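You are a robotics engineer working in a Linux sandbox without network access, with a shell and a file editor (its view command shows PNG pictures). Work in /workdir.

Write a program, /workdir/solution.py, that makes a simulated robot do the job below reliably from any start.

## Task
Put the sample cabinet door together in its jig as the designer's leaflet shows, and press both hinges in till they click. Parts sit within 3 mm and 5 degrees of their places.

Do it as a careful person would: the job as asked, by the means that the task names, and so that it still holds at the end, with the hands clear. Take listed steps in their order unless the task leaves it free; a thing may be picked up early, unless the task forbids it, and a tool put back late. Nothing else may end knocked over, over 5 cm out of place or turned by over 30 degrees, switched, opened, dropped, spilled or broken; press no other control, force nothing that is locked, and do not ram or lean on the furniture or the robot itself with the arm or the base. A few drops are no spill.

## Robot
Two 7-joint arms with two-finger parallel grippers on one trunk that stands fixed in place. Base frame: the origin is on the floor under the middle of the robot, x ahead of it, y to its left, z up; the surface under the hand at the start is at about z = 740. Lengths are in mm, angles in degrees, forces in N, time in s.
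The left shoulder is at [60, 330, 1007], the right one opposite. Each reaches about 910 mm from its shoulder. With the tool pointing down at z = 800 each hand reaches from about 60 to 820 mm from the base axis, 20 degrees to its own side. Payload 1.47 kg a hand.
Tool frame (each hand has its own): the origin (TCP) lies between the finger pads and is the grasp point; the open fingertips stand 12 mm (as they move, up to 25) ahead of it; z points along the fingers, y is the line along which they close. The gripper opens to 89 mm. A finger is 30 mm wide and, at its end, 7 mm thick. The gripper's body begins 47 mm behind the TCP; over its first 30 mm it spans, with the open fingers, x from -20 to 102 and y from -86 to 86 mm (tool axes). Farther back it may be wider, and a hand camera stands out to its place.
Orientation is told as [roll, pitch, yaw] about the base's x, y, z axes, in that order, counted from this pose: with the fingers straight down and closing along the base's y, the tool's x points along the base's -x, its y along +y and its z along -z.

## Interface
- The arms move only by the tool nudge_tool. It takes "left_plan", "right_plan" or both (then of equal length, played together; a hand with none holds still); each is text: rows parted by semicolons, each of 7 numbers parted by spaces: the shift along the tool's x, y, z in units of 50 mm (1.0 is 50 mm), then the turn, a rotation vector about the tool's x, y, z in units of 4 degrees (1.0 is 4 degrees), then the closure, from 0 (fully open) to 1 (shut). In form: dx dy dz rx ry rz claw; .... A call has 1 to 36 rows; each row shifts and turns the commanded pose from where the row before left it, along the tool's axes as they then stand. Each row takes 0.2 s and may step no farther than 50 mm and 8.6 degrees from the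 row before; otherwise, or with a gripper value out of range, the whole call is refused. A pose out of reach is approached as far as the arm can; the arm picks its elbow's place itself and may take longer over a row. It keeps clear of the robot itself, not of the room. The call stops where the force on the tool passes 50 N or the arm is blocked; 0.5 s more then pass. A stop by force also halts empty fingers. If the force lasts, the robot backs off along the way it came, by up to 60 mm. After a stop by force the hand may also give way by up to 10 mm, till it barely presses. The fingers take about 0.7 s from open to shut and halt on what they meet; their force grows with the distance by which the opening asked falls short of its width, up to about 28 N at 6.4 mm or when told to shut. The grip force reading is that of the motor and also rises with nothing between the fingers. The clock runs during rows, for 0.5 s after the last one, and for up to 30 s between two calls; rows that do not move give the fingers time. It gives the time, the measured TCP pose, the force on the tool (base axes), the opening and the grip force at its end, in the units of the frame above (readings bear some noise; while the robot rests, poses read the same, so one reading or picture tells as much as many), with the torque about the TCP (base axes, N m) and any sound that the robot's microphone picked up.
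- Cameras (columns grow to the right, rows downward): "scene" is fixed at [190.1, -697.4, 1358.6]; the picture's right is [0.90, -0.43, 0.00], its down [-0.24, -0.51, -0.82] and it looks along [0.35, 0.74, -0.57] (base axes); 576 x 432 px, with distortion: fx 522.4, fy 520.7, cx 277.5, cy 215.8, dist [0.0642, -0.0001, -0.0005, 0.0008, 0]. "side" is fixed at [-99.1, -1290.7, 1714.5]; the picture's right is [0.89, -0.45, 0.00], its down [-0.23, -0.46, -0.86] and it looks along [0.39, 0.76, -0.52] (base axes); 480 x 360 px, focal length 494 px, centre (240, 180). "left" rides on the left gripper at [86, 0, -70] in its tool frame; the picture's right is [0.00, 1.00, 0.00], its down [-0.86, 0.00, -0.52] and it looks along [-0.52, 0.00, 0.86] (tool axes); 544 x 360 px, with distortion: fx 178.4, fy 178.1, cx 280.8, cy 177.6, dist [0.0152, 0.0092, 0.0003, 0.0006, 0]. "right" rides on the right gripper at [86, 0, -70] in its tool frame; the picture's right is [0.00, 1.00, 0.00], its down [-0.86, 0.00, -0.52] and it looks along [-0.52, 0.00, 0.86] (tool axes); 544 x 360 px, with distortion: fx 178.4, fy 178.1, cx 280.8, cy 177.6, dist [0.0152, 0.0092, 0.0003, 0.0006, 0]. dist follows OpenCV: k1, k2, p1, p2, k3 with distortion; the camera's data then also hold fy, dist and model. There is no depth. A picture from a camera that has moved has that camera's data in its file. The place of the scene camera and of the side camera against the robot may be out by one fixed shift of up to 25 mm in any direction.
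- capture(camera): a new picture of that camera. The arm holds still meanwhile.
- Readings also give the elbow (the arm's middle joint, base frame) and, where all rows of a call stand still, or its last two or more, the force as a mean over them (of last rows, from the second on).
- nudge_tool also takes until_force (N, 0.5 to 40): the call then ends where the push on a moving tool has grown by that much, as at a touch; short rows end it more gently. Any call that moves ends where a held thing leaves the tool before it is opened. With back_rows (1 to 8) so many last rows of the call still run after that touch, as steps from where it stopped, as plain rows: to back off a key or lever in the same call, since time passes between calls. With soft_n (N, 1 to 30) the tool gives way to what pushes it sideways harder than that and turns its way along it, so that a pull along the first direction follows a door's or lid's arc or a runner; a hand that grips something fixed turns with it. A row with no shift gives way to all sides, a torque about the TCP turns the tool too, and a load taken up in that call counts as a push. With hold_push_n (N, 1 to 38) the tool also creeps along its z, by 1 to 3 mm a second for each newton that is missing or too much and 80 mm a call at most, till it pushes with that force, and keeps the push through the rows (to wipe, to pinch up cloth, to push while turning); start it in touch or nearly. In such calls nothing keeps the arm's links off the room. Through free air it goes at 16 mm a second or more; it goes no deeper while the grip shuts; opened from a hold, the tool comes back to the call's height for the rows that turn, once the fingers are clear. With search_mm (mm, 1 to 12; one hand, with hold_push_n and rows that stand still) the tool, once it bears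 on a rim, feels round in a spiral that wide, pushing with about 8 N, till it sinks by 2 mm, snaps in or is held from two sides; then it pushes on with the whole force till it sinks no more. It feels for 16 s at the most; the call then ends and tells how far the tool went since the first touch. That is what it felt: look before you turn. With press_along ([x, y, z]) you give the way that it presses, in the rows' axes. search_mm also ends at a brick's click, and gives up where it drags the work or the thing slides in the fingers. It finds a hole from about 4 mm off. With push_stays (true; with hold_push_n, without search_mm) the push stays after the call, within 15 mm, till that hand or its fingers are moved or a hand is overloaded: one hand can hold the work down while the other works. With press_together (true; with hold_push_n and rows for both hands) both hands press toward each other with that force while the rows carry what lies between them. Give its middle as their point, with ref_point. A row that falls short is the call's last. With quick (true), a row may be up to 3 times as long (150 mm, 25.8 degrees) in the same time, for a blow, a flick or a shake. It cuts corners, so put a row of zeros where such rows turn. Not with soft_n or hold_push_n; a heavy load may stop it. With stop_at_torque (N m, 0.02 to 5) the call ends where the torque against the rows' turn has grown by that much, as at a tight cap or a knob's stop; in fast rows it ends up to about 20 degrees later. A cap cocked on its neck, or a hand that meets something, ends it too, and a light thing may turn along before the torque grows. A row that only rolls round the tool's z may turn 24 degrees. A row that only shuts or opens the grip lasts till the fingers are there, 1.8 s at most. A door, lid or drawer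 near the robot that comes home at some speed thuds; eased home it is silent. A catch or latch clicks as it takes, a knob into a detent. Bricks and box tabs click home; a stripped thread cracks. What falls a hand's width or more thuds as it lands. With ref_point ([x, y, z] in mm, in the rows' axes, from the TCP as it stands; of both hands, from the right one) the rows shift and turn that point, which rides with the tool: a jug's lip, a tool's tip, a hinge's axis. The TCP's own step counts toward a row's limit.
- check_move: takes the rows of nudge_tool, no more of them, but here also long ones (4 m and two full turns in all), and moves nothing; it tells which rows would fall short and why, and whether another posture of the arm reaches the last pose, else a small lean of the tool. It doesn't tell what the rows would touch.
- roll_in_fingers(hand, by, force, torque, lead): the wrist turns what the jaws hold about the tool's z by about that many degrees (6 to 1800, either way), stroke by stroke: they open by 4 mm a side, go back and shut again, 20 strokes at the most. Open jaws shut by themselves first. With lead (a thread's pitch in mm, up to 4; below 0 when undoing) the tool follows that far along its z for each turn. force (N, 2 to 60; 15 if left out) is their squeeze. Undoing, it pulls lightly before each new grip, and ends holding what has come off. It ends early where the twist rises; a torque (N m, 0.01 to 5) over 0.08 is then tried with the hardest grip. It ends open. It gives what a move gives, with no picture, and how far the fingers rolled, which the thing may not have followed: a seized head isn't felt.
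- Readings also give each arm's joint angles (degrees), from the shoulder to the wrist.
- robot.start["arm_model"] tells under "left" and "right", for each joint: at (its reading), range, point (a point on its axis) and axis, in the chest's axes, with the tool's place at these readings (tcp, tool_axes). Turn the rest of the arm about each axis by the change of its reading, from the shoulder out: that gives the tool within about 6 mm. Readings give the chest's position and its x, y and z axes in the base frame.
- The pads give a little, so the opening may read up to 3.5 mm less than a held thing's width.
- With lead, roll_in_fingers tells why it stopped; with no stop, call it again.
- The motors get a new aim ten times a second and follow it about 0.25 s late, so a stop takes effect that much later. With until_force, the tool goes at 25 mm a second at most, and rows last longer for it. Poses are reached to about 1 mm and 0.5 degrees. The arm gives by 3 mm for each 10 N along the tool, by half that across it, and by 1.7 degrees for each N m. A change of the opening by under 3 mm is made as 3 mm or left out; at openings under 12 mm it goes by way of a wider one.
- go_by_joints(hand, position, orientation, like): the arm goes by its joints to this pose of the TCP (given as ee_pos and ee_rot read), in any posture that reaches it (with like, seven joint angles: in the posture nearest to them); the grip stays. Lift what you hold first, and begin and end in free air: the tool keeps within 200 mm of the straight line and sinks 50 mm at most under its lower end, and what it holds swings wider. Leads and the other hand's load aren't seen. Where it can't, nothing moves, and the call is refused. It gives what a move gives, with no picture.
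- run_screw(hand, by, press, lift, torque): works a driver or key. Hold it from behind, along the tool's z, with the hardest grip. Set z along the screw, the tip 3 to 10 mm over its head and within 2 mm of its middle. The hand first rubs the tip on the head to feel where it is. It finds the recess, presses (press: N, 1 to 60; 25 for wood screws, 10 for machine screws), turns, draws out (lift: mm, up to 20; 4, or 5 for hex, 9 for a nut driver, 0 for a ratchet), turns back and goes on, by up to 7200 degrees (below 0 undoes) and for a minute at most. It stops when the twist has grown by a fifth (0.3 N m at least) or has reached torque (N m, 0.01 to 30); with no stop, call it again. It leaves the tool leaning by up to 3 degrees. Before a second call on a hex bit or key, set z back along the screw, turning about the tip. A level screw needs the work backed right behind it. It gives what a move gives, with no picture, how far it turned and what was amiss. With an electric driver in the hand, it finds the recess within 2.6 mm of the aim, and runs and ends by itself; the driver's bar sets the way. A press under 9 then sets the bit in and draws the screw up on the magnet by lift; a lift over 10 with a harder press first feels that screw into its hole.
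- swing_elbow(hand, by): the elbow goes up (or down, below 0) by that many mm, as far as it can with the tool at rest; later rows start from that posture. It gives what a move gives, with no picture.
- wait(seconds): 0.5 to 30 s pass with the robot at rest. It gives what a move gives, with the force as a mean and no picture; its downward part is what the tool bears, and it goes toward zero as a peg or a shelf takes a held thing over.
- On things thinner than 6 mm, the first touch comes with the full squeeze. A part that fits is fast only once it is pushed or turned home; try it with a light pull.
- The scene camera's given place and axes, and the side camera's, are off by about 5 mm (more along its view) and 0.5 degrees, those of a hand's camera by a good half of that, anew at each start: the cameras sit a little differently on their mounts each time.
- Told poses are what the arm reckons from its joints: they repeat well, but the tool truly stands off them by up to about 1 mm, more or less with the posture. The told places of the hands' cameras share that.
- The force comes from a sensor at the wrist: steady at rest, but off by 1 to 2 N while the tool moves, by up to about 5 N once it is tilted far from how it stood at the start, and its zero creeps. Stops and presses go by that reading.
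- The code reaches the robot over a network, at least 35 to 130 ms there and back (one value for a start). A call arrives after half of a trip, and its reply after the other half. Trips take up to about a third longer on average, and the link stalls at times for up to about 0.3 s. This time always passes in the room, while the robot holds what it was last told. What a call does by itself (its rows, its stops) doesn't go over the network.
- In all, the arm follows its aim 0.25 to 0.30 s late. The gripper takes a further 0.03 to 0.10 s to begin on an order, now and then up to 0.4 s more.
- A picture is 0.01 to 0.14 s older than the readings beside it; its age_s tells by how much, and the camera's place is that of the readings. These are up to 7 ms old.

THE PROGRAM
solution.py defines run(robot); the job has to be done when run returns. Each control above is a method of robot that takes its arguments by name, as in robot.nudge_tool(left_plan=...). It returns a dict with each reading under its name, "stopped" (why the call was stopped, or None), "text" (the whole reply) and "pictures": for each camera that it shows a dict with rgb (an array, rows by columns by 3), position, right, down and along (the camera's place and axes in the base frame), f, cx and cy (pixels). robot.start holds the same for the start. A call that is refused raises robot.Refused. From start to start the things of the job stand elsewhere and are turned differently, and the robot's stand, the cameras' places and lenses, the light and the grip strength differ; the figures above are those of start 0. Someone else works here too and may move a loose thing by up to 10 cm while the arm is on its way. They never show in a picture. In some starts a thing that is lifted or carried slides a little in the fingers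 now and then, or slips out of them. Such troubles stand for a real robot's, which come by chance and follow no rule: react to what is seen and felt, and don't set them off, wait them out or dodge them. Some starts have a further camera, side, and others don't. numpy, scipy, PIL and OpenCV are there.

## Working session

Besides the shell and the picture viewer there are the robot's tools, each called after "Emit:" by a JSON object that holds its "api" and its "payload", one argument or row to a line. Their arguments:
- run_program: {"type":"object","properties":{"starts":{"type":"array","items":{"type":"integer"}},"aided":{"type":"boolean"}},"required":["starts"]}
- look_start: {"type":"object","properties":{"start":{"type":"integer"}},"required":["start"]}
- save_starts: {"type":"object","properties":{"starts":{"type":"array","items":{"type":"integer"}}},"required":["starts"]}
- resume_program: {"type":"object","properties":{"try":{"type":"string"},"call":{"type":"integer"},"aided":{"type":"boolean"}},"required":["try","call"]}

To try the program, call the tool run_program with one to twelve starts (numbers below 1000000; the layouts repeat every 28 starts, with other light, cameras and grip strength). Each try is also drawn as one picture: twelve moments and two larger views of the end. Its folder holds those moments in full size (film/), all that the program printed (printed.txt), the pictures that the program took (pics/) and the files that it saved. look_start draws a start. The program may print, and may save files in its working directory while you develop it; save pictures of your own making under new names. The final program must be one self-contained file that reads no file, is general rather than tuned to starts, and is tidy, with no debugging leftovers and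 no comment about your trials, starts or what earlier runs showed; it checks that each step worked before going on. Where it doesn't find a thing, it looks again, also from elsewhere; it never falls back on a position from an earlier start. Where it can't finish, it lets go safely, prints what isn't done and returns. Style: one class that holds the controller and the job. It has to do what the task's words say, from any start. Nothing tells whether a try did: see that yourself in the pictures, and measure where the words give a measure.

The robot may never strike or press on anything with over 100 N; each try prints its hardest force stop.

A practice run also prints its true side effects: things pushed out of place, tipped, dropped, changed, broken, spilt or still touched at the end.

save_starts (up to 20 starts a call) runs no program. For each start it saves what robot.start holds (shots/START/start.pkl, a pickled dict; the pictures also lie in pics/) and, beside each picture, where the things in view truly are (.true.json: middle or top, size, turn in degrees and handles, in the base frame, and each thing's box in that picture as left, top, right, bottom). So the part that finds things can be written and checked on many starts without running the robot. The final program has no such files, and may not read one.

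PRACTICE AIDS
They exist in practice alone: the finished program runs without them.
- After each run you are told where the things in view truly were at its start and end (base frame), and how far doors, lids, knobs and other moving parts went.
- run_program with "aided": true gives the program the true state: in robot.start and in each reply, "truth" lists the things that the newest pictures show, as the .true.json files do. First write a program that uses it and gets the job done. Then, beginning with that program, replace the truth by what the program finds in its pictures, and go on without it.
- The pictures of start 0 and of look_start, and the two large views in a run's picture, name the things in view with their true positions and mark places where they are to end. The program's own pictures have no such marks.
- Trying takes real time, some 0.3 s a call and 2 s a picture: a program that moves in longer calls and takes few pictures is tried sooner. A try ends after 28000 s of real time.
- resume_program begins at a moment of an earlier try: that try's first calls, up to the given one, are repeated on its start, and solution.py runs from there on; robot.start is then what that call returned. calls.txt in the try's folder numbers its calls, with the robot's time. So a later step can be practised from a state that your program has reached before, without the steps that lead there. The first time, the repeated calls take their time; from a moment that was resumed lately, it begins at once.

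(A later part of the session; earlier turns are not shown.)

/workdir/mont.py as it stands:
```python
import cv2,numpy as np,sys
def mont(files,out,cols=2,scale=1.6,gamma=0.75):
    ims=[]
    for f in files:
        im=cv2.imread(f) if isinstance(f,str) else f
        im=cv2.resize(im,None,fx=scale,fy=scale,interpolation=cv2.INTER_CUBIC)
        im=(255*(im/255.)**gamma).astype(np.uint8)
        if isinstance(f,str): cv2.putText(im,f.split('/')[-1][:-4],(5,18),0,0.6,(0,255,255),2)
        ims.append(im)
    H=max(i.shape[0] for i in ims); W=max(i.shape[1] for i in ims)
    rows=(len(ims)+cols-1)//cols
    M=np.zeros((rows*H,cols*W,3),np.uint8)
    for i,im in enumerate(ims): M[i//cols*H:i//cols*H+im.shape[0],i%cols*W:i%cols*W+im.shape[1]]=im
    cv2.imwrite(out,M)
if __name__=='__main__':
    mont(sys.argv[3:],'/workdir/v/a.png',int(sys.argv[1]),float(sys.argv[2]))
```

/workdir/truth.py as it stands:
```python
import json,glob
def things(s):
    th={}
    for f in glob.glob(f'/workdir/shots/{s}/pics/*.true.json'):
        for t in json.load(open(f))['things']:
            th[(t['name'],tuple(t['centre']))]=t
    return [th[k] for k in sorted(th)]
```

```bash
cd /workdir; cat src/f_find.py src/m_control.py
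```

```text
# ------------------------------------------------------------------------------- finding things

LIKELY, SURE = 0.55, 0.72
TEAL = -0.5


def find_board(views):
    """The jig's rough pose from the dark board on the light table, and how well it matched."""
    step, x_range, y_range = 4.0, (100, 1100), (-700, 700)
    total = count = 0
    for view in views:
        image, seen = plan_view(view, shift(z=TABLE_HEIGHT + BOARD_THICKNESS), x_range, y_range, step)
        image = image.clip(1)
        warmth = np.log(image[..., 0] / image[..., 2])
        total = total + seen * (image[..., 0] / 200 + 1.5 * warmth.clip(-0.2, 0.6))
        count = count + seen
    plan = (total / np.maximum(count, 1)).astype(np.float32)
    plan[count == 0] = np.median(plan[count > 0])
    grid = np.stack(np.meshgrid(np.arange(-70, 71), np.arange(-120, 121), 0, indexing="ij"), -1)
    best = (-np.inf, None)
    for yaw in range(-20, 21, 2):
        local = apply(turn(Z, -yaw), grid.reshape(-1, 3) * step) - BOARD[:3, 3]
        beyond = (np.abs(local[:, :2]) - box_parts(BOARD)[2][:2]).max(1).reshape(grid.shape[:2])
        pattern = (np.sign(beyond) * (np.abs(beyond) < 30)).astype(np.float32)
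        pattern -= (pattern != 0) * pattern.sum() / np.count_nonzero(pattern)
        _, score, _, (column, row) = cv2.minMaxLoc(cv2.matchTemplate(plan, pattern, cv2.TM_CCORR))
        found = shift(x_range[0] + (row + 70) * step, y_range[0] + (column + 120) * step,
                      TABLE_HEIGHT + BOARD_THICKNESS) @ turn(Z, yaw)
        best = max(best, (score / np.count_nonzero(pattern), found), key=lambda pair: pair[0])
    return best[1], best[0]


def find_leaflet(views, jig):
    """The leaflet's pose, from its cool paper against the warm table beyond the jig."""
    sheet = [(-1, y, z) for y in np.linspace(-0.95, 0.95, 12) for z in (-0.93,)] + [
        (-1, y, z) for y in (-0.95, 0.95) for z in np.linspace(-0.9, -0.4, 5)]
    sheet = apply(LEAFLET_SHEET, sheet)
    beside = np.r_[sheet[:12] * (0, 1, 0) - 10 * X, sheet[12:] * (1, 1.11, 1)]
    frames = np.array([jig @ shift(x, y, -BOARD_THICKNESS) @ turn(Z, yaw) for x in range(200, 360, 8)
                       for y in range(-200, 201, 10) for yaw in range(-12, 13, 3)])
    total = np.zeros(len(frames))
    for view in nearest_views(views, apply(jig, (250, 0, 0)), 6):
        points = apply(frames, np.r_[sheet, beside])
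        pixels = project(view, points).round().astype(int).clip(0, np.array(view.image.shape[1::-1]) - 1)
        white = (cv2.medianBlur(whiteness(view.image), 5) / 200).clip(0.45, 0.8)
        seen = visible(view, points.reshape(-1, 3), NO_BOXES).reshape(len(frames), 2, -1).all(1)
        values = white[pixels[..., 1], pixels[..., 0]].reshape(len(frames), 2, -1)
        total += (seen * (values[:, 0] - values[:, 1])).sum(1)
    return fit_pose(views, LEAFLET, frames[total.argmax()], NO_BOXES,
                    ((8, 8, 0.1), (0.1, 0.1, 2)), (5, 3, 2))


def nearest_views(views, point, count):
    seeing = [view for view in views if visible(view, point[None], NO_BOXES)[0]] or views[:1]
    return sorted(seeing, key=lambda view: np.linalg.norm(view.camera[:3, 3] - point))[:count]


def on_table(jig, point):
    x, y, z = apply(inverse(jig), point)
    return -270 < x < 400 and abs(y) < 520 and -25 < z < 230


def colour_samples(views, points, solids):
    """The colours of these points in all the views that show them."""
    return np.concatenate([np.zeros((0, 3))] + [
        colours(view, project(view, points[seen])) for view in views
        for seen in [visible(view, points, solids)] if seen.any()])


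def usual(values):
    return np.median(values, 0) if len(values) else np.zeros(values.shape[1:])


def warmth(colour):
    """Zero for white and grey, one for wood, far more for brass, below zero for teal."""
    colour = colour.clip(0) + 8
    return 2.5 * np.log(colour[..., 0] / colour[..., 2])


def whiteness(colour):
    return colour[..., 2] - 1.5 * (colour[..., 0] - colour[..., 2]).clip(0)


def brassiness(colour):
    """Between zero and one; brass is yellower than wood, even where that lies in shade."""
    red, green, blue = np.moveaxis(colour.clip(0), -1, 0)
    return ((green - blue - 0.3 * (red - green)) / (green + 25) * 5 - 0.9).clip(0, 1)


def cross_2d(first, second):
    return first[..., 0] * second[..., 1] - first[..., 1] * second[..., 0]


def enclosing_quad(hull):
    """Drops the sides of a convex polygon that matter least until four are left."""
    points = cv2.approxPolyDP(hull, 0.8, True)[:, 0].astype(float)
    while len(points) > 4:
        sides = np.roll(points, -1, 0) - points
        before, after = np.roll(sides, 1, 0), np.roll(sides, -1, 0)
        bend = cross_2d(before, after)
        stretch = cross_2d(sides, after) / np.where(bend > 1e-6, bend, np.nan)
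        drop = np.argmin(np.nan_to_num(stretch * cross_2d(before, sides), nan=np.inf))
        points[drop] += np.nan_to_num(stretch[drop]) * before[drop]
        points = np.delete(points, (drop + 1) % len(points), 0)
    return points.astype(np.float32) if len(points) == 4 else None


def quads(view, shape):
    """The corners, undistorted, of the four-sided patches that have the shape's colour."""
    image = cv2.GaussianBlur(view.image, (0, 0), 0.6)
    if shape is SLAT:
        layers = [image[..., 1], 70 + 2.5 * (image[..., 1] - image[..., 0])]
    else:
        layers = [whiteness(image), cv2.morphologyEx(whiteness(image), cv2.MORPH_CLOSE, np.ones((9, 9)))]
    for layer, level in itertools.product(layers, range(90, 215, 10)):
        mask = cv2.morphologyEx((layer > level).astype(np.uint8), cv2.MORPH_OPEN, np.ones((3, 3)))
        for contour in cv2.findContours(mask, cv2.RETR_LIST, cv2.CHAIN_APPROX_NONE)[0]:
            if 200 < cv2.contourArea(contour) < 30000:
                outline = (undistort(view, contour) * view.focal[0]).astype(np.float32)
                corners = enclosing_quad(cv2.convexHull(outline)[:, 0])
                if corners is not None and cv2.contourArea(outline) > 0.85 * cv2.contourArea(corners):
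                    yield corners / view.focal[0]


def box_guesses(view, shape):
    """Poses of the shape that would show one of its long faces as one of the patches."""
    half = box_parts(shape.solids[0])[2]
    thin, wide, long = np.argsort(half)
    for corners, (across, deep), start in itertools.product(
            quads(view, shape), ((wide, thin), (thin, wide)), (0, 1)):
        face = np.array([(-1, -1, 0), (1, -1, 0), (1, 1, 0), (-1, 1, 0)]) * half[[across, long, deep]]
        axes = np.eye(3)[[across, long]]
        _, turns, shifts, errors = cv2.solvePnPGeneric(
            face, np.roll(corners, start, 0), np.eye(3), None, flags=cv2.SOLVEPNP_IPPE)
        for rotation, position, error in zip(turns, shifts, errors):
            if error[0] * view.focal[0] < 1.5:
                found = pose(position[:, 0], cv2.Rodrigues(rotation)[0])
                behind = np.sign(found[:3, 2] @ found[:3, 3]) * half[deep]
                found = (view.camera @ found @ shift(z=behind)
                         @ pose(rotation=np.r_[axes, [np.cross(*axes)]]))
                yield found
                yield levelled(found, long)


def levelled(frame, axis):
    """The pose rolled about one of its axes until the next one lies level or upright."""
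    first, second = frame[2, (axis + 1) % 3], frame[2, (axis + 2) % 3]
    return frame @ turn(np.eye(3)[axis], (np.degrees(np.arctan2(second, first)) + 45) % 90 - 45)


def views_for(shape, views):
    """Brass glints too much for its edges to tell, so hinges are fitted to their silhouettes."""
    if shape is not HINGE:
        return views
    masks = [cv2.morphologyEx(cv2.GaussianBlur(brassiness(view.image), (0, 0), 0.7), cv2.MORPH_CLOSE,
                              cv2.getStructuringElement(cv2.MORPH_ELLIPSE, (7, 7))) for view in views]
    return [SimpleNamespace(**{**vars(view), "image": np.dstack([100 * mask] * 3)})
            for view, mask in zip(views, masks)]


def hinge_guesses(view, jig):
    """Poses of a hinge, lying or standing at likely heights, behind each brass patch."""
    count, labels, stats, _ = cv2.connectedComponentsWithStats((view.image[..., 0] > 50).astype(np.uint8))
    for label in range(1, count):
        if not 25 < stats[label, cv2.CC_STAT_AREA] < 6000:
            continue
        sights, eye = rays(view, np.argwhere(labels == label)[:, ::-1]), view.camera[:3, 3]
        for height in (-2, 7, 16, 27, 52):
            spots = eye + sights * ((jig[2, 3] + height - eye[2]) / sights[:, 2:].clip(max=-0.05))
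            if np.ptp(spots, axis=0).max() < 70:
                x, y = np.linalg.eigh(np.cov(spots[:, :2].T))[1][:, 1]
                for yaw in np.degrees(np.arctan2(y, x)) + np.array([0, -35, 35]):
                    yield pose(spots.mean(0)) @ turn(Z, yaw) @ turn(Y, 90)
                yield pose(spots.mean(0))


def same_place(shape, first, second, distance, angle):
    """Whether two poses of a part agree, half turns about its axes aside."""
    likeness = np.abs((first * second)[..., :3, 2 if shape is HINGE else 0:3].sum(-2)).min(-1)
    return ((np.linalg.norm((first - second)[..., :3, 3], axis=-1) < distance)
            & (likeness > np.cos(np.radians(angle))))


def body_colour(views, shape, frame, solids):
    """Colour samples from the part's uppermost face."""
    up = np.abs(frame[2, :3]).argmax()
    grid = np.array(list(itertools.product((-0.8, -0.4, 0.4, 0.8), repeat=2)))
    points = apply(frame @ shape.solids[0], np.insert(grid, up, np.sign(frame[2, up]), axis=1))
    return colour_samples(views, points, np.concatenate([solids, frame @ shape.screens]))


def colour_match(views, shape, frame, solids):
    """Between zero and one: how well the colours at this pose suit the part."""
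    if shape is HINGE:
        core = apply(frame, [(x, y, z) for x, y in ((4, 0), (-4, 0), (0, 4), (0, -4))
                             for z in (-11, -5, 5, 11)])
        brass = colour_samples(views, core, solids)[:, 0] / 100
        return min(1, 1.3 * brass.sum() / max(len(brass), 8))
    body = body_colour(views, shape, frame, solids)
    if len(body) < 6:
        return 0.0
    tint, bright = usual(warmth(body)), usual(body[:, 1])
    if shape is SLAT:
        return float(tint < TEAL or (tint > 0.1 and bright > 120))
    if shape is STILE:
        return float(abs(tint) < 0.6 and bright > 130)
    tenons = colour_samples(views, apply(frame, list(itertools.product((-4, 4), (-7, 7), (-64, 64)))),
                            np.concatenate([solids, frame @ shape.screens]))
    return np.clip(2.5 * (usual(warmth(tenons)) - tint), 0, 1) * (abs(tint) < 0.8)


def likelihood(views, shape, frame, solids):
    """How well edges and colours bear out a part at this pose; about 0.8 for a true one."""
    return support(views, shape, frame, solids)[0] * colour_match(views, shape, frame, solids)


def ranked_guesses(views, shape, jig):
    """Likely poses of such parts, those that were guessed most often first."""
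    guesses, votes = [], []
    for view in views:
        for guess in hinge_guesses(view, jig) if shape is HINGE else box_guesses(view, shape):
            if on_table(jig, guess[:3, 3]):
                alike = np.flatnonzero(same_place(shape, np.reshape(guesses, (-1, 4, 4)), guess, 6, 10))
                if len(alike):
                    votes[alike[0]] += 1
                else:
                    guesses.append(guess)
                    votes.append(1)
    if shape is HINGE:
        votes = [colour_match(views, shape, guess, NO_BOXES) for guess in guesses]
    return [guesses[index] for index in np.argsort(np.negative(votes), kind="stable")[:150]]


def find_parts(views, shape, count, jig, solids, expected=()):
    """Up to so many poses at which the views show such parts, clear of the solids."""
    core = box_skin(shape.solids[:1] @ box(0.5, 0.6, 0.6), 10)
    views, found, doubtful = views_for(shape, views), [], []

    def others():
        return np.concatenate([solids] + [other @ shape.solids for other in found])

    def free(frame, sunk=0):
        return len(found) < count and box_distance(apply(frame, core), others(), 5).min() > -sunk

    def weigh(guess, slack, reaches):
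        near = nearest_views(views, guess[:3, 3], 6)
        frame = fit_pose(near, shape, guess, others(), slack, reaches)
        frame = fit_pose(near, shape, frame, others(), np.divide(slack, 2), (2, 2))
        score = likelihood(views, shape, frame, others()) if free(frame) else 0
        if score > SURE:
            found.append(frame)
        elif score > LIKELY:
            doubtful.append((score, frame))

    for guess in expected:
        weigh(guess, (1, 0.5), (2,))
    for guess in ranked_guesses(views, shape, jig) if len(found) < count else ():
        if free(guess, 8):
            weigh(guess, (12, 12), (4, 3) if shape is SLAT or shape is HINGE else (7, 4, 3))
    for _, frame in sorted(doubtful, key=lambda fit: -fit[0]):
        if free(frame):
            found.append(frame)
    return found


def groove_signs(view, frame, solids):
    """For the rail's sides at -y and +y: above zero if the view shows a groove, below if none."""
    across, signs = np.linspace(-8, 8, 17), np.zeros(2)
    for index, side in enumerate((-1, 1)):
        points = apply(frame, [(x, side * 22.5, z) for z in range(-40, 41, 10) for x in across])
        seen = visible(view, points, np.concatenate([solids, frame @ RAIL.solids]))
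        pixels = project(view, points).reshape(-1, len(across), 2)
        along = unit(np.gradient(pixels[:, 8], axis=0))
        span = np.abs(cross_2d(pixels[:, -1] - pixels[:, 0], along))
        rows = seen.reshape(len(span), -1).all(1) & (span > 6)
        if rows.sum() >= 3:
            profile = np.log(np.median(colours(view, pixels[rows]).mean(2), 0).clip(0) + 15)
            relief = np.ptp(profile - np.polyval(np.polyfit(across, profile, 1), across))
            signs[index] = np.clip(np.log(relief / 0.11), -1, 1) * min(2, (np.median(span[rows]) - 5) / 6)
    return signs


def screw_signs(view, frame, solids):
    """For the hinge's ends at -z and +z: above zero if the view shows steel, below if brass."""
    signs = np.zeros(2)
    for index, end in enumerate((-1, 1)):
        points = apply(frame, [(x, y, end * 15.5) for x in (-1.5, 0, 1.5) for y in (-1.5, 0, 1.5)])
        sight = view.camera[:3, 3] - points[4]
        size = 8 * view.focal[0] * end * (frame[:3, 2] @ sight) / (sight @ sight)
        if size > 2.5 and visible(view, points, solids).all():
            brass = brassiness(colours(view, project(view, points))).mean()
            signs[index] = (1 - 2 * brass) * min(2, (size - 2) / 4)
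    return signs


# ------------------------------------------------------------------------------------ the robot

class DoorAssembler:
    """Moves the arms, keeps track of the parts and builds the door."""

    def __init__(self, robot):
        self.robot = robot
        self.reading = robot.start
        self.arms = {hand: arm_model(robot.start["arm_model"][hand], robot.start["chest position"],
                                     hand == "left") for hand in HANDS}
        self.closure = dict.fromkeys(HANDS, 0.0)
        self.held = dict.fromkeys(HANDS)
        self.mounts = dict.fromkeys(HANDS, CAMERA_MOUNT)
        self.random = np.random.default_rng(0)
        self.jig = None
        self.leaflet = None
        self.parts = []

    # ---- readings and plain moves

    def tool(self, hand):
        angles = Rotation.from_euler("xyz", self.reading[f"{hand}_ee_rot"], degrees=True)
        return pose(self.reading[f"{hand}_ee_pos"], angles.as_matrix() @ TOOL_DOWN)

    def joints(self, hand):
        return np.array(self.reading[f"{hand}_joint angles"], float)

    def opening(self, hand):
        return self.reading[f"{hand}_opening"]

    def force(self, hand):
        return np.array(self.reading[f"{hand}_wrist_force"], float)

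    def nudge(self, hand, rows, **options):
        """Plays rows of shift (mm) and turn (degrees) in tool axes; tells if the call stopped."""
        plan = ";".join(" ".join(f"{value:.5f}" for value in (*row[:3] / 50, *row[3:] / 4,
                                                              self.closure[hand]))
                        for row in np.array(rows, float))
        self.reading = self.robot.nudge_tool(**{f"{hand}_plan": plan}, **options)
        return bool(self.reading["stopped"])

    def slide(self, hand, target, step=20.0, **options):
        """Goes straight to the target in rows of at most step mm; tells if the call stopped."""
        start = self.tool(hand)
        twist = twist_between(start, target)
        count = int(min(36, 1 + max(np.linalg.norm(twist[:3]) / step,
                                    np.degrees(np.linalg.norm(twist[3:])) / 4)))
        rows = [np.r_[Rotation.from_rotvec(twist[3:] * row / count).inv().apply(twist[:3]),
                      np.degrees(twist[3:])] / count for row in range(count)]
        return self.nudge(hand, rows, **options)

    def settle(self, hand, target, within=0.3):
        for _ in range(3):
            distance, angle = apart(self.tool(hand), target)
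            if distance < within and angle < within / 2:
                break
            self.slide(hand, target)

    def set_opening(self, hand, opening):
        self.closure[hand] = float(np.clip(1 - opening / FULL_OPENING, 0, 1))
        self.nudge(hand, np.zeros((1, 6)))

    # ---- keeping clear

    def fixtures(self):
        return self.jig @ np.concatenate([JIG.solids, RACKS])

    def part_solids(self, without=None):
        return np.concatenate([NO_BOXES] + [part.pose @ part.shape.solids for part in self.parts
                                            if part is not without and part.hand is None])

    def obstacles(self, without=None):
        return np.concatenate([self.jig @ ROOM, TRUNK, self.fixtures(), self.leaflet,
                               self.part_solids(without)])

    def hand_solids(self, hand):
        """The gripper and what it holds, in the tool's frame."""
        solids, part = gripper_boxes(self.opening(hand)), self.held[hand]
        return solids if part is None else np.concatenate([solids, part.grip @ part.shape.solids])

    def arm_clearance(self, hand, joints, obstacles):
        """For each posture, how near the links come to the obstacles and to the other arm."""
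        other = other_hand(hand)
        balls, radii = link_balls(self.arms[hand], joints)[:, 3:], LINK_BALLS[3:, 4]
        others = link_balls(self.arms[other], self.joints(other)[None])[0]
        solids = np.concatenate([obstacles, self.tool(other) @ self.hand_solids(other)])
        gaps = np.linalg.norm(balls[:, :, None] - others, axis=-1) - LINK_BALLS[:, 4] - 10
        return (np.minimum(box_distance(balls, solids, 100), gaps.min(2)) - radii).min(1)

    def path_clearance(self, hand, joints, obstacles):
        """The same for the whole arm with its gripper and load."""
        arm, other = self.arms[hand], other_hand(hand)
        skin = apply(tool_poses(arm, joints), box_skin(self.hand_solids(hand), 20))
        solids = np.concatenate([obstacles, self.tool(other) @ self.hand_solids(other)])
        others = link_balls(self.arms[other], self.joints(other)[None])
        balls = np.concatenate([link_balls(arm, joints)[:, :15], others.repeat(len(joints), 0)], 1)
        gaps = (np.linalg.norm(skin[:, ::7, None] - balls[:, None], axis=-1)
                - np.r_[LINK_BALLS[:15, 4], LINK_BALLS[:, 4]] - 10)
        return np.min([box_distance(skin, solids, 40).min(1), gaps.min((1, 2)),
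                       self.arm_clearance(hand, joints, obstacles)], axis=0)

    def postures(self, hand, targets, obstacles, travel=0.0):
        """For each tool pose the best clear posture and its cost, infinite where there is none."""
        arm, targets = self.arms[hand], np.asarray(targets)
        best, costs = np.zeros((len(targets), 7)), np.full(len(targets), np.inf)
        near = np.flatnonzero(within_reach(arm, targets))
        if len(near):
            seeds = posture_seeds(arm, targets[near])
            seeds = np.concatenate([seeds, np.tile(self.joints(hand), (len(near), 1, 1))], 1)
            joints, arrived = solve_joints(arm, targets[near].repeat(seeds.shape[1], 0),
                                           seeds.reshape(-1, 7))
            room = self.arm_clearance(hand, joints, obstacles)
            cost = (posture_cost(arm, joints) + ((35 - room).clip(0) / 15) ** 2
                    + travel * np.abs(joints - self.joints(hand)).max(1) / 100)
            cost = np.where(arrived & (room > 12), cost, np.inf).reshape(len(near), -1)
            best[near] = joints.reshape(len(near), -1, 7)[np.arange(len(near)), cost.argmin(1)]
            costs[near] = cost.min(1)
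        return best, costs

    def route(self, hand, goal):
        """Postures that lead to the goal on clear, straight joint moves, or None."""
        arm, start, obstacles = self.arms[hand], self.joints(hand), self.obstacles()
        ends = np.array([start, goal])
        at_ends = self.path_clearance(hand, ends, obstacles)

        def clear(first, second):
            path = np.linspace(first, second, 3 + int(np.abs(second - first).max() / 3))
            away = np.abs(path[:, None] - ends).max(2)
            wanted = np.minimum(22, (at_ends - 1.5 + 0.5 * (away - 2).clip(0)).min(1))
            return (self.path_clearance(hand, path, obstacles) > wanted).all()

        if clear(start, goal):
            return [goal]
        tools = tool_poses(arm, ends)
        for height, back in ((60, 0), (130, 40), (220, 100)):
            raised, arrived = solve_joints(arm, shift(-back, 0, height) @ tools, ends)
            if not (arrived.all() and clear(start, raised[0]) and clear(raised[1], goal)):
                continue
            if clear(*raised):
                return [*raised, goal]
            for _ in range(25):
                between = np.clip(raised.mean(0) + self.random.normal(0, (15, 20, 10, 20, 40, 30, 20)),
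                                  arm.range[:, 0] + 10, arm.range[:, 1] - 10)
                if clear(raised[0], between) and clear(between, raised[1]):
                    return [raised[0], between, raised[1], goal]
        return None

    def swing(self, hand, goal, splits=3):
        """One straight joint move, halved while it is long or the robot refuses it."""
        start = self.joints(hand)
        if np.abs(goal - start)[:6].max() < 50 or not splits:
            target = tool_poses(self.arms[hand], goal[None])[0]
            angles = Rotation.from_matrix(target[:3, :3] @ TOOL_DOWN).as_euler("xyz", degrees=True)
            try:
                self.reading = self.robot.go_by_joints(
                    hand=hand, position=target[:3, 3].tolist(), orientation=angles.tolist(),
                    like=goal.tolist())
                return not self.reading["stopped"]
            except self.robot.Refused:
                if not splits:
                    return False
        return self.swing(hand, (start + goal) / 2, splits - 1) and self.swing(hand, goal, splits - 1)

    def travel(self, hand, goal):
        """Takes the arm to a posture through free air; tells if it arrived."""
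        route = self.route(hand, goal)
        return route is not None and all(self.swing(hand, posture) for posture in route)

    def reach_any(self, hand, targets, penalties=0.0):
        """Goes to the most convenient of the tool poses and gives its index, or None."""
        obstacles = self.obstacles()
        joints, costs = self.postures(hand, targets, obstacles, travel=1.0)
        costs = np.where(self.path_clearance(hand, joints, obstacles) > 12, costs + penalties, np.inf)
        for index in np.argsort(costs)[:4]:
            if np.isfinite(costs[index]) and self.travel(hand, joints[index]):
                return index
        return None

    def park(self, hand):
        sign = self.arms[hand].sign
        self.reach_any(hand, [shift(x, -y * sign, 1080) @ turn(Z, -yaw * sign) @ pose(rotation=TOOL_DOWN)
                              for x, y in ((300, 300), (330, 260)) for yaw in range(45, 320, 45)])

    # ---- looking

    def view_of(self, hand, picture):
        return make_view(picture, hand, self.tool(hand), self.mounts[hand], self.opening(hand))

    def snap(self, hand):
        return self.view_of(hand, self.robot.capture(camera=hand)["pictures"][hand])

    def look_at(self, hand, point, distance, yaws, leans=(0, 15, 30)):
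        """A picture of the point with the tool at one of the yaws, leaning out as need be."""
        outward = unit(np.cross(Z, point - self.arms[hand].points[0]))
        sight = apply(CAMERA_MOUNT, unit((0, -0.3, 1)) * distance)
        choices = list(itertools.product(yaws, leans))
        targets = [pose(point) @ turn(outward, -lean) @ turn(Z, yaw) @ pose(rotation=TOOL_DOWN)
                   @ pose(-sight) for yaw, lean in choices]
        if self.reach_any(hand, targets, np.array([lean / 10 for _, lean in choices])) is None:
            return None
        return self.snap(hand)
```

```bash
cd /workdir; cat dv.py dev/log.py dev/survey0.py t1.py
```

```text
# dev helpers: exec'd after src
import glob,pickle,json,time
for f in sorted(glob.glob('/workdir/src/*.py')): exec(compile(open(f).read(),f,'exec'))
from truth import things
from mont import mont
np.set_printoptions(suppress=True,precision=2,linewidth=170,legacy='1.25')
def loadviews(p):
    V=[]
    for d in pickle.load(open(p,'rb')):
        v=SimpleNamespace(**d); v.image=v.image.astype(np.float32); V.append(v)
    return V
def canvas(v,s=2):
    im=cv2.resize(np.clip(v.image[...,::-1]*1.15,0,255).astype(np.uint8),None,fx=s,fy=s,interpolation=cv2.INTER_CUBIC)
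    return im
def dots(im,v,pts,s=2,col=(0,0,255),r=0):
    for p in project(v,pts):
        q=(p+.5)*s-.5
        if 0<=q[0]<im.shape[1]-1 and 0<=q[1]<im.shape[0]-1:
            if r: cv2.circle(im,(int(round(q[0])),int(round(q[1]))),r,col,-1)
            else: im[int(round(q[1])),int(round(q[0]))]=col
def drawshape(im,v,shape,T,s=2,col=(0,0,255),solids=NO_BOXES,r=1):
    p,_=shape.outline(apply(inverse(T),v.camera[:3,3])); p=apply(T,p)
    dots(im,v,p[visible(v,p,np.concatenate([solids,T@shape.screens]))],s,col,r)
def drawboxes(im,v,boxes,s=2,col=(0,0,255),sp=1.5):
    p,_=edge_samples(np.concatenate([box_edges(b) for b in boxes]),sp)
    dots(im,v,p[visible(v,p,np.array(boxes))],s,col)
def crop(im,v,pt,half,s):
    c=((project(v,np.array([pt],float))[0]+.5)*s).astype(int)
    pad=cv2.copyMakeBorder(im,2000,2000,2000,2000,0)
    c=np.clip(c,-1500,3000)
    return pad[c[1]+2000-half:c[1]+2000+half,c[0]+2000-half:c[0]+2000+half]
def tile(ims,out='/workdir/v/a.png',cols=3): mont(ims,out,cols,1,1)
def fitbox(V,J,b,solids=NO_BOXES,reaches=(6,4,3,2,2),top=True,free=(0,1,2,3,5)):
    b=np.array(b,float)
    def samp(b):
        B=box(b[0:2],b[2:4],b[4:6]); E=box_edges(B,top)
        return B,E
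    for reach in reaches:
        B,E=samp(b); cnt=[max(1,round(np.linalg.norm(e[1]-e[0])/2.5)) for e in E]
        def pts(b):
            E=samp(b)[1]
            return apply(J,np.concatenate([e[0]+((np.arange(c)+1.5)/(c+2))[:,None]*(e[1]-e[0]) for e,c in zip(E,cnt)]))
        T=np.concatenate([np.tile(unit(e[1]-e[0]),(c,1)) for e,c in zip(E,cnt)])@J[:3,:3].T
        P=pts(b); D=np.stack([(pts(b+0.01*np.eye(6)[k])-P)/0.01 for k in free],-1)
        rows=[]
        for v in V:
            m=visible(v,P,np.concatenate([solids,[J@B]]))
            if m.sum()<3: continue
            sl,o,w=edge_matches(v,P[m],T[m],reach)
            rows.append((np.einsum('ni,nik->nk',sl,D[m]),o,w))
        A,o,w=map(np.concatenate,zip(*rows))
        b[list(free)]+=robust_step(A,o,w,reach/2,np.zeros(len(free)),np.full(len(free),10.))
    return b
class Fake:
    class Refused(Exception): pass
    def __init__(s,n): s.start=pickle.load(open(f'/workdir/shots/{n}/start.pkl','rb'))
def truejig(s):
    K=[t for t in things(s%28) if t['name']=='knob stile'][0]['centre']; return shift(K[0]+15,K[1],749)
import os
def dataset(s):
    c=f'/workdir/v/cache{s}.pkl'
    V=loadviews(sorted(glob.glob(f'/workdir/runs/0[01][089]_start{s}/views.pkl'))[-1])
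    if not os.path.exists(c):
        for v in V: v.camera=v.tool@CAMERA_MOUNT
        pickle.dump(calibrate(V,JIG,truejig(s),NO_BOXES),open(c,'wb'))
    J,C=pickle.load(open(c,'rb'))
    for v in V: v.camera=v.tool@C[v.hand]
    return V,J,C
def truepose(t):
    return pose(t['centre'])@turn(Z,t['yaw'])
def zoomview(v,pt,half,s):
    """a view cropped round a point and enlarged; draw on it with s=1"""
    c=project(v,np.array([pt],float))[0]
    M=np.array([[s,0,half-s*c[0]],[0,s,half-s*c[1]]])
    w=SimpleNamespace(**vars(v)); w.image=cv2.warpAffine(v.image,M,(2*half,2*half),flags=cv2.INTER_CUBIC)
    w.focal=v.focal*s; w.centre=(v.centre-c)*s+half
    return w,canvas(w,1)
def balanced(s):
    V,J,C=dataset(s)
    for h in HANDS:
        W=[v for v in V if v.hand==h]
        white=usual(colour_samples(W,apply(J,[(x,y,45) for x in (-8,8) for y in range(-190,191,10)]),J@JIG.solids))
        for v in W: v.image=v.image*(200/white).astype(np.float32)
    return V,J,C


import pickle, time as _time
class Tap:
    """dev: logs every call"""
    def __init__(s, robot):
        s.r=robot; s.start=robot.start; s.Refused=robot.Refused; s.n=0; s.f=open('trace.txt','w'); s.t0=_time.time()
    def __getattr__(s,name):
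        def call(**kw):
            try: r=getattr(s.r,name)(**kw)
            except s.Refused as x:
                print(f'-- refused {name} {x}',file=s.f,flush=True); raise
            s.n+=1
            h=kw.get('hand') or kw.get('camera') or ('left' if 'left_plan' in kw else 'right')
            o={k:v for k,v in kw.items() if not k.endswith('_plan') and k not in('hand','camera','position','orientation','like')}
            if name=='capture': print(f'#{s.n} capture {h}',file=s.f,flush=True)
            else:
                extra=[l for l in r['text'].split('\n') if not l.startswith(('t:','left_','right_','chest','left joints','right joints','stops so far'))]
                print(f"#{s.n} t{r['t']:.0f}/{_time.time()-s.t0:.0f} {name[:5]} {h} {o or ''} p{r[h+'_ee_pos']} F{r[h+'_wrist_force']} o{r[h+'_opening']}",
                      *( [np.round(r[h+'_joint angles']).astype(int), 'dq %.0f'%np.abs(np.array(kw['like'])-r[h+'_joint angles']).max()] if 'like' in kw else []),*[e[:230] for e in extra],file=s.f,flush=True)
            return r
        return call
def slim(v):
    d=dict(vars(v)); d['image']=np.clip(v.image,0,255).round().astype(np.uint8); return d
np.set_printoptions(suppress=True,precision=2,linewidth=170,legacy='1.25')
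def run(robot):
    A=DoorAssembler(Tap(robot))
    V=[A.view_of(h,robot.start['pictures'][h]) for h in HANDS]
    J,_=find_board(V)
    fits=[fit_pose(V,JIG,J@shift(0,dy),NO_BOXES,((20,20,5),(.2,.2,3)),(4,3,2)) for dy in (0,-40,-20,20,40)]
    A.jig=max(fits,key=lambda T:support(V,JIG,T,NO_BOXES)[0])
    A.leaflet=np.array([A.jig@shift(235,0,-9)@turn(Y,28)@box((0,20),260,(0,320)),A.jig@box((-240,240),(-450,400),(0,100))])
    for x,y,yaw,d in [(0,60,10,260),(0,150,90,220),(0,260,180,260),(0,80,270,220)]:
        V.append(A.look_at('left',apply(A.jig,(x,y,20)),d,[yaw,yaw+20 if yaw<180 else yaw-20]))
    A.park('left')
    for x,y,yaw,d in [(80,-120,-10,260),(70,-330,-10,260),(-130,-300,-10,260),(0,-320,-90,260),(110,-300,180,260),(110,-60,180,260),(-120,-100,180,260),(0,-150,90,260)]:
        V.append(A.look_at('right',apply(A.jig,(x,y,20)),d,[yaw,yaw-20 if yaw<=0 else yaw+20]))
    if any(v is None for v in V): print([v is not None for v in V])
    pickle.dump([slim(v) for v in V if v],open('views.pkl','wb'))
exec(open('dv.py').read())
import sys
for s in map(int,sys.argv[1:]):
    V,J,C=balanced(s); t0=time.time()
    L=find_leaflet(V,J); print(s,end='')
    so=np.concatenate([J@np.concatenate([JIG.solids,RACKS,ROOM[:2]]),L@LEAFLET.solids]); P=[]
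    for shape,n,name,exp in ((STILE,1,'hinge stile',()),(SLAT,6,'slat',J@RACK_PLACES),(RAIL,3,'rail',()),(HINGE,2,'barrel',())):
        R=find_parts(V,shape,n,J,so,exp); T=[t for t in things(s) if name in t['name']]
        so=np.concatenate([so]+[r@shape.solids for r in R])
        if len(R)<n: print(' MISSING',name,end='')
        P+=[(shape,r,min(T,key=lambda t:np.linalg.norm(r[:3,3]-t['centre']))) for r in R]
    pickle.dump((L,[(p[0].name,p[1],p[2]['name']) for p in P]),open(f'v/parts{s}.pkl','wb'))
    for shape,r,t in P:
        o=so[np.linalg.norm(so[:,:3,3]-r[:3,3],axis=1)>0.01]; d=np.linalg.norm(r[:3,3]-t['centre'])
        if shape is RAIL: print(' |',t['name'][0],sum(groove_signs(v,r,o) for v in V).round(1),end='')
        if shape is HINGE: print(' | H %.2f/%.1f'%(likelihood(views_for(HINGE,V),shape,r,o),d),'%.2f'%r[2,2],sum(screw_signs(v,r,o) for v in V).round(1),end='')
        elif d>2.2: print(' | FAR',t['name'],d.round(1),end='')
    print()
```

View /workdir/start0/pics/000_scene.png

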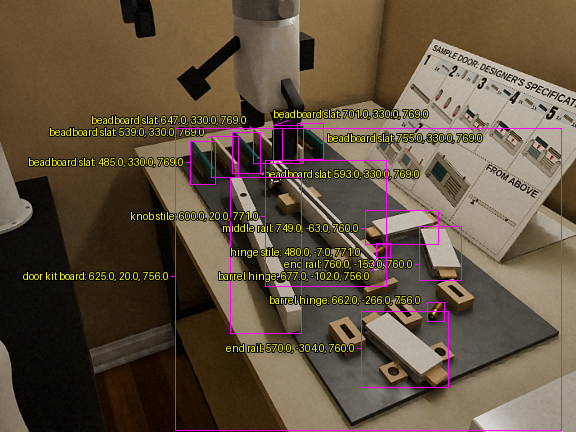

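```bash
cd /workdir; cat truth.py mont.py; python3 -c "
from truth import things
for s in range(28):
    T=things(s); K=[t for t in T if t['name']=='knob stile'][0]['centre']
    print(s,'K',[round(k) for k in K[:2]],end=' | ')
    for t in T:
        if any(k in t['name'] for k in ('rail','barrel','hinge stile')):
            print(t['name'][0]+t['name'].split()[-1][0],'(%d,%d,%d;%d)'%(t['centre'][0]-K[0]-15,t['centre'][1]-K[1],t['centre'][2]-749,t['yaw']),end=' ')
    print()
print(things(0)[0])
"; ls v | head -80
```

```text
import json,glob
def things(s):
    th={}
    for f in glob.glob(f'/workdir/shots/{s}/pics/*.true.json'):
        for t in json.load(open(f))['things']:
            th[(t['name'],tuple(t['centre']))]=t
    return [th[k] for k in sorted(th)]
import cv2,numpy as np,sys
def mont(files,out,cols=2,scale=1.6,gamma=0.75):
    ims=[]
    for f in files:
        im=cv2.imread(f) if isinstance(f,str) else f
        im=cv2.resize(im,None,fx=scale,fy=scale,interpolation=cv2.INTER_CUBIC)
        im=(255*(im/255.)**gamma).astype(np.uint8)
        if isinstance(f,str): cv2.putText(im,f.split('/')[-1][:-4],(5,18),0,0.6,(0,255,255),2)
        ims.append(im)
    H=max(i.shape[0] for i in ims); W=max(i.shape[1] for i in ims)
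    rows=(len(ims)+cols-1)//cols
    M=np.zeros((rows*H,cols*W,3),np.uint8)
    for i,im in enumerate(ims): M[i//cols*H:i//cols*H+im.shape[0],i%cols*W:i%cols*W+im.shape[1]]=im
    cv2.imwrite(out,M)
if __name__=='__main__':
    mont(sys.argv[3:],'/workdir/v/a.png',int(sys.argv[1]),float(sys.argv[2]))
0 K [600, 20] | bh (47,-286,7;55) bh (62,-122,7;-145) er (-45,-324,11;-171) er (145,-173,11;153) hs (-135,-27,22;-99) mr (134,-83,11;85) 
1 K [600, 20] | bh (-163,-216,7;154) bh (55,-165,7;133) er (-137,-397,10;55) er (-128,-209,22;-119) hs (-76,12,22;89) mr (130,-38,11;132) 
2 K [600, -30] | bh (-134,-276,7;175) bh (132,-313,7;129) er (31,-157,42;-129) er (138,-91,11;154) hs (-120,0,22;-89) mr (-105,-270,31;-95) 
3 K [600, -30] | bh (-77,-428,-2;55) bh (109,-351,7;128) er (183,-52,11;-5) er (186,-220,11;17) hs (-120,0,22;-89) mr (-56,-270,11;18) 
4 K [500, 20] | bh (-107,-401,-2;178) bh (84,-60,7;-73) er (137,-344,11;75) er (171,-263,11;-144) hs (-120,0,22;-89) mr (164,-61,11;118) 
5 K [550, 20] | bh (-11,-388,7;21) bh (111,-381,7;173) er (-185,-203,8;160) er (145,-313,11;12) hs (-120,0,22;-89) mr (178,-69,11;172) 
6 K [550, 20] | bh (78,-401,-2;-94) bh (156,-335,7;-112) er (-53,-384,22;-103) er (147,-242,11;26) hs (-120,0,22;-89) mr (120,-123,11;-96) 
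7 K [550, 20] | bh (-18,-306,7;148) bh (115,-76,7;148) er (109,-173,11;173) er (170,-321,11;142) hs (-120,0,22;-89) mr (28,-148,50;-89) 
8 K [600, 70] | bh (110,-130,7;-65) bh (160,-316,7;-168) er (-73,-280,31;-106) er (3,-235,24;-90) hs (-120,0,22;-89) mr (-149,-383,11;35) 
9 K [500, -30] | bh (-164,-302,7;36) bh (67,-281,7;-20) er (175,-230,11;70) er (185,-73,11;-3) hs (-120,0,22;-89) mr (134,-130,11;15) 
10 K [500, -30] | bh (-185,-117,2;-145) bh (91,-200,7;13) er (47,-107,37;101) er (176,-170,11;-24) hs (-120,0,22;-89) mr (66,-188,19;-29) 
11 K [600, -30] | bh (43,-292,7;134) bh (106,-325,7;-45) er (75,-392,11;121) er (116,-95,11;154) hs (-111,21,22;79) mr (170,-170,11;-10) 
12 K [650, 20] | bh (-152,-435,-2;-93) bh (46,-293,7;101) er (-158,-137,11;177) er (150,-120,11;-121) hs (-120,0,22;-89) mr (-209,-204,6;-149) 
13 K [600, 20] | bh (78,-126,7;-151) bh (196,-268,4;-21) er (60,5,19;32) er (155,-115,11;132) hs (-120,0,22;-89) mr (-180,-368,10;152) 
14 K [600, -30] | bh (-38,-380,7;34) bh (110,-362,7;47) er (-167,-152,11;-170) er (50,-243,11;175) hs (-120,0,22;-89) mr (188,-140,11;-155) 
15 K [500, 70] | bh (58,-216,7;89) bh (134,-154,7;116) er (-186,-9,8;17) er (-181,-178,9;156) hs (-120,0,22;-89) mr (43,-356,11;170) 
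16 K [600, -30] | bh (-139,-341,7;72) bh (105,-161,7;62) er (-219,-329,2;155) er (153,-304,11;118) hs (-108,25,22;81) mr (-141,-258,24;58) 
17 K [650, 20] | bh (-76,-305,7;179) bh (92,-160,7;-14) er (-153,-343,11;101) er (121,-346,11;102) hs (-120,0,22;-89) mr (92,-122,19;140) 
18 K [500, 20] | bh (-40,-283,7;-164) bh (95,-417,-2;140) er (-80,-195,46;-96) er (151,-433,7;-148) hs (-120,0,22;-89) mr (56,-241,11;163) 
19 K [650, 20] | bh (80,-50,7;50) bh (148,-232,7;141) er (-64,-262,20;-176) er (68,-372,11;-99) hs (-127,24,22;-100) mr (-159,-385,11;-87) 
20 K [600, 20] | bh (-72,-193,7;109) bh (60,-368,7;21) er (81,-130,11;152) er (109,-44,11;-89) hs (-120,0,22;-89) mr (-178,-208,9;175) 
21 K [600, 70] | bh (-60,-99,7;-15) bh (173,-105,7;82) er (-100,-255,31;-19) er (190,-270,11;2) hs (-120,0,22;-89) mr (72,-407,8;-111) 
22 K [500, -30] | bh (-229,-254,-2;-174) bh (121,-78,7;-114) er (100,-374,11;7) er (172,-152,11;168) hs (-120,0,22;-89) mr (76,-141,22;18) 
23 K [600, 20] | bh (-183,-139,2;150) bh (-43,-224,7;96) er (113,-196,11;116) er (130,-60,11;-26) hs (-120,0,22;-89) mr (-72,-348,19;109) 
24 K [600, 20] | bh (-140,-303,7;63) bh (94,-33,7;-34) er (-162,-378,11;54) er (160,-293,11;1) hs (-133,-19,22;96) mr (111,-147,11;179) 
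25 K [600, -30] | bh (0,-379,7;93) bh (26,-293,7;133) er (74,-35,11;52) er (83,-158,11;-36) hs (-139,-29,22;-83) mr (145,-173,11;166) 
26 K [550, -30] | bh (28,-252,7;121) bh (120,-207,7;-162) er (25,-363,18;-78) er (50,-398,63;10) hs (-120,0,22;-89) mr (-176,-139,10;-156) 
27 K [600, -30] | bh (-183,-75,2;174) bh (35,-351,7;40) er (-13,-286,31;-18) er (97,9,11;-22) hs (-93,13,22;-87) mr (64,-176,11;167) 
{'name': 'barrel hinge', 'centre': [662.0, -266.0, 756.0], 'size': [14.0, 14.0, 32.0], 'yaw': 55.0, 'tilt': 90, 'foot_top_z': [749.0, 763.0], 'box': [98, 207, 113, 218]}
a.png
cache0.pkl
cache1.pkl
cache10.pkl
cache11.pkl
cache2.pkl
cache3.pkl
cache4.pkl
cache5.pkl
cache6.pkl
cache7.pkl
cache8.pkl
cache9.pkl
m0.png
m12.png
m18.png
m24.png
m6.png
o1
o2
parts0.pkl
parts1.pkl
parts10.pkl
parts11.pkl
parts2.pkl
parts3.pkl
parts4.pkl
parts5.pkl
parts6.pkl
parts7.pkl
parts8.pkl
parts9.pkl
s0_left.png
s0_right.png
s0_scene.png
```

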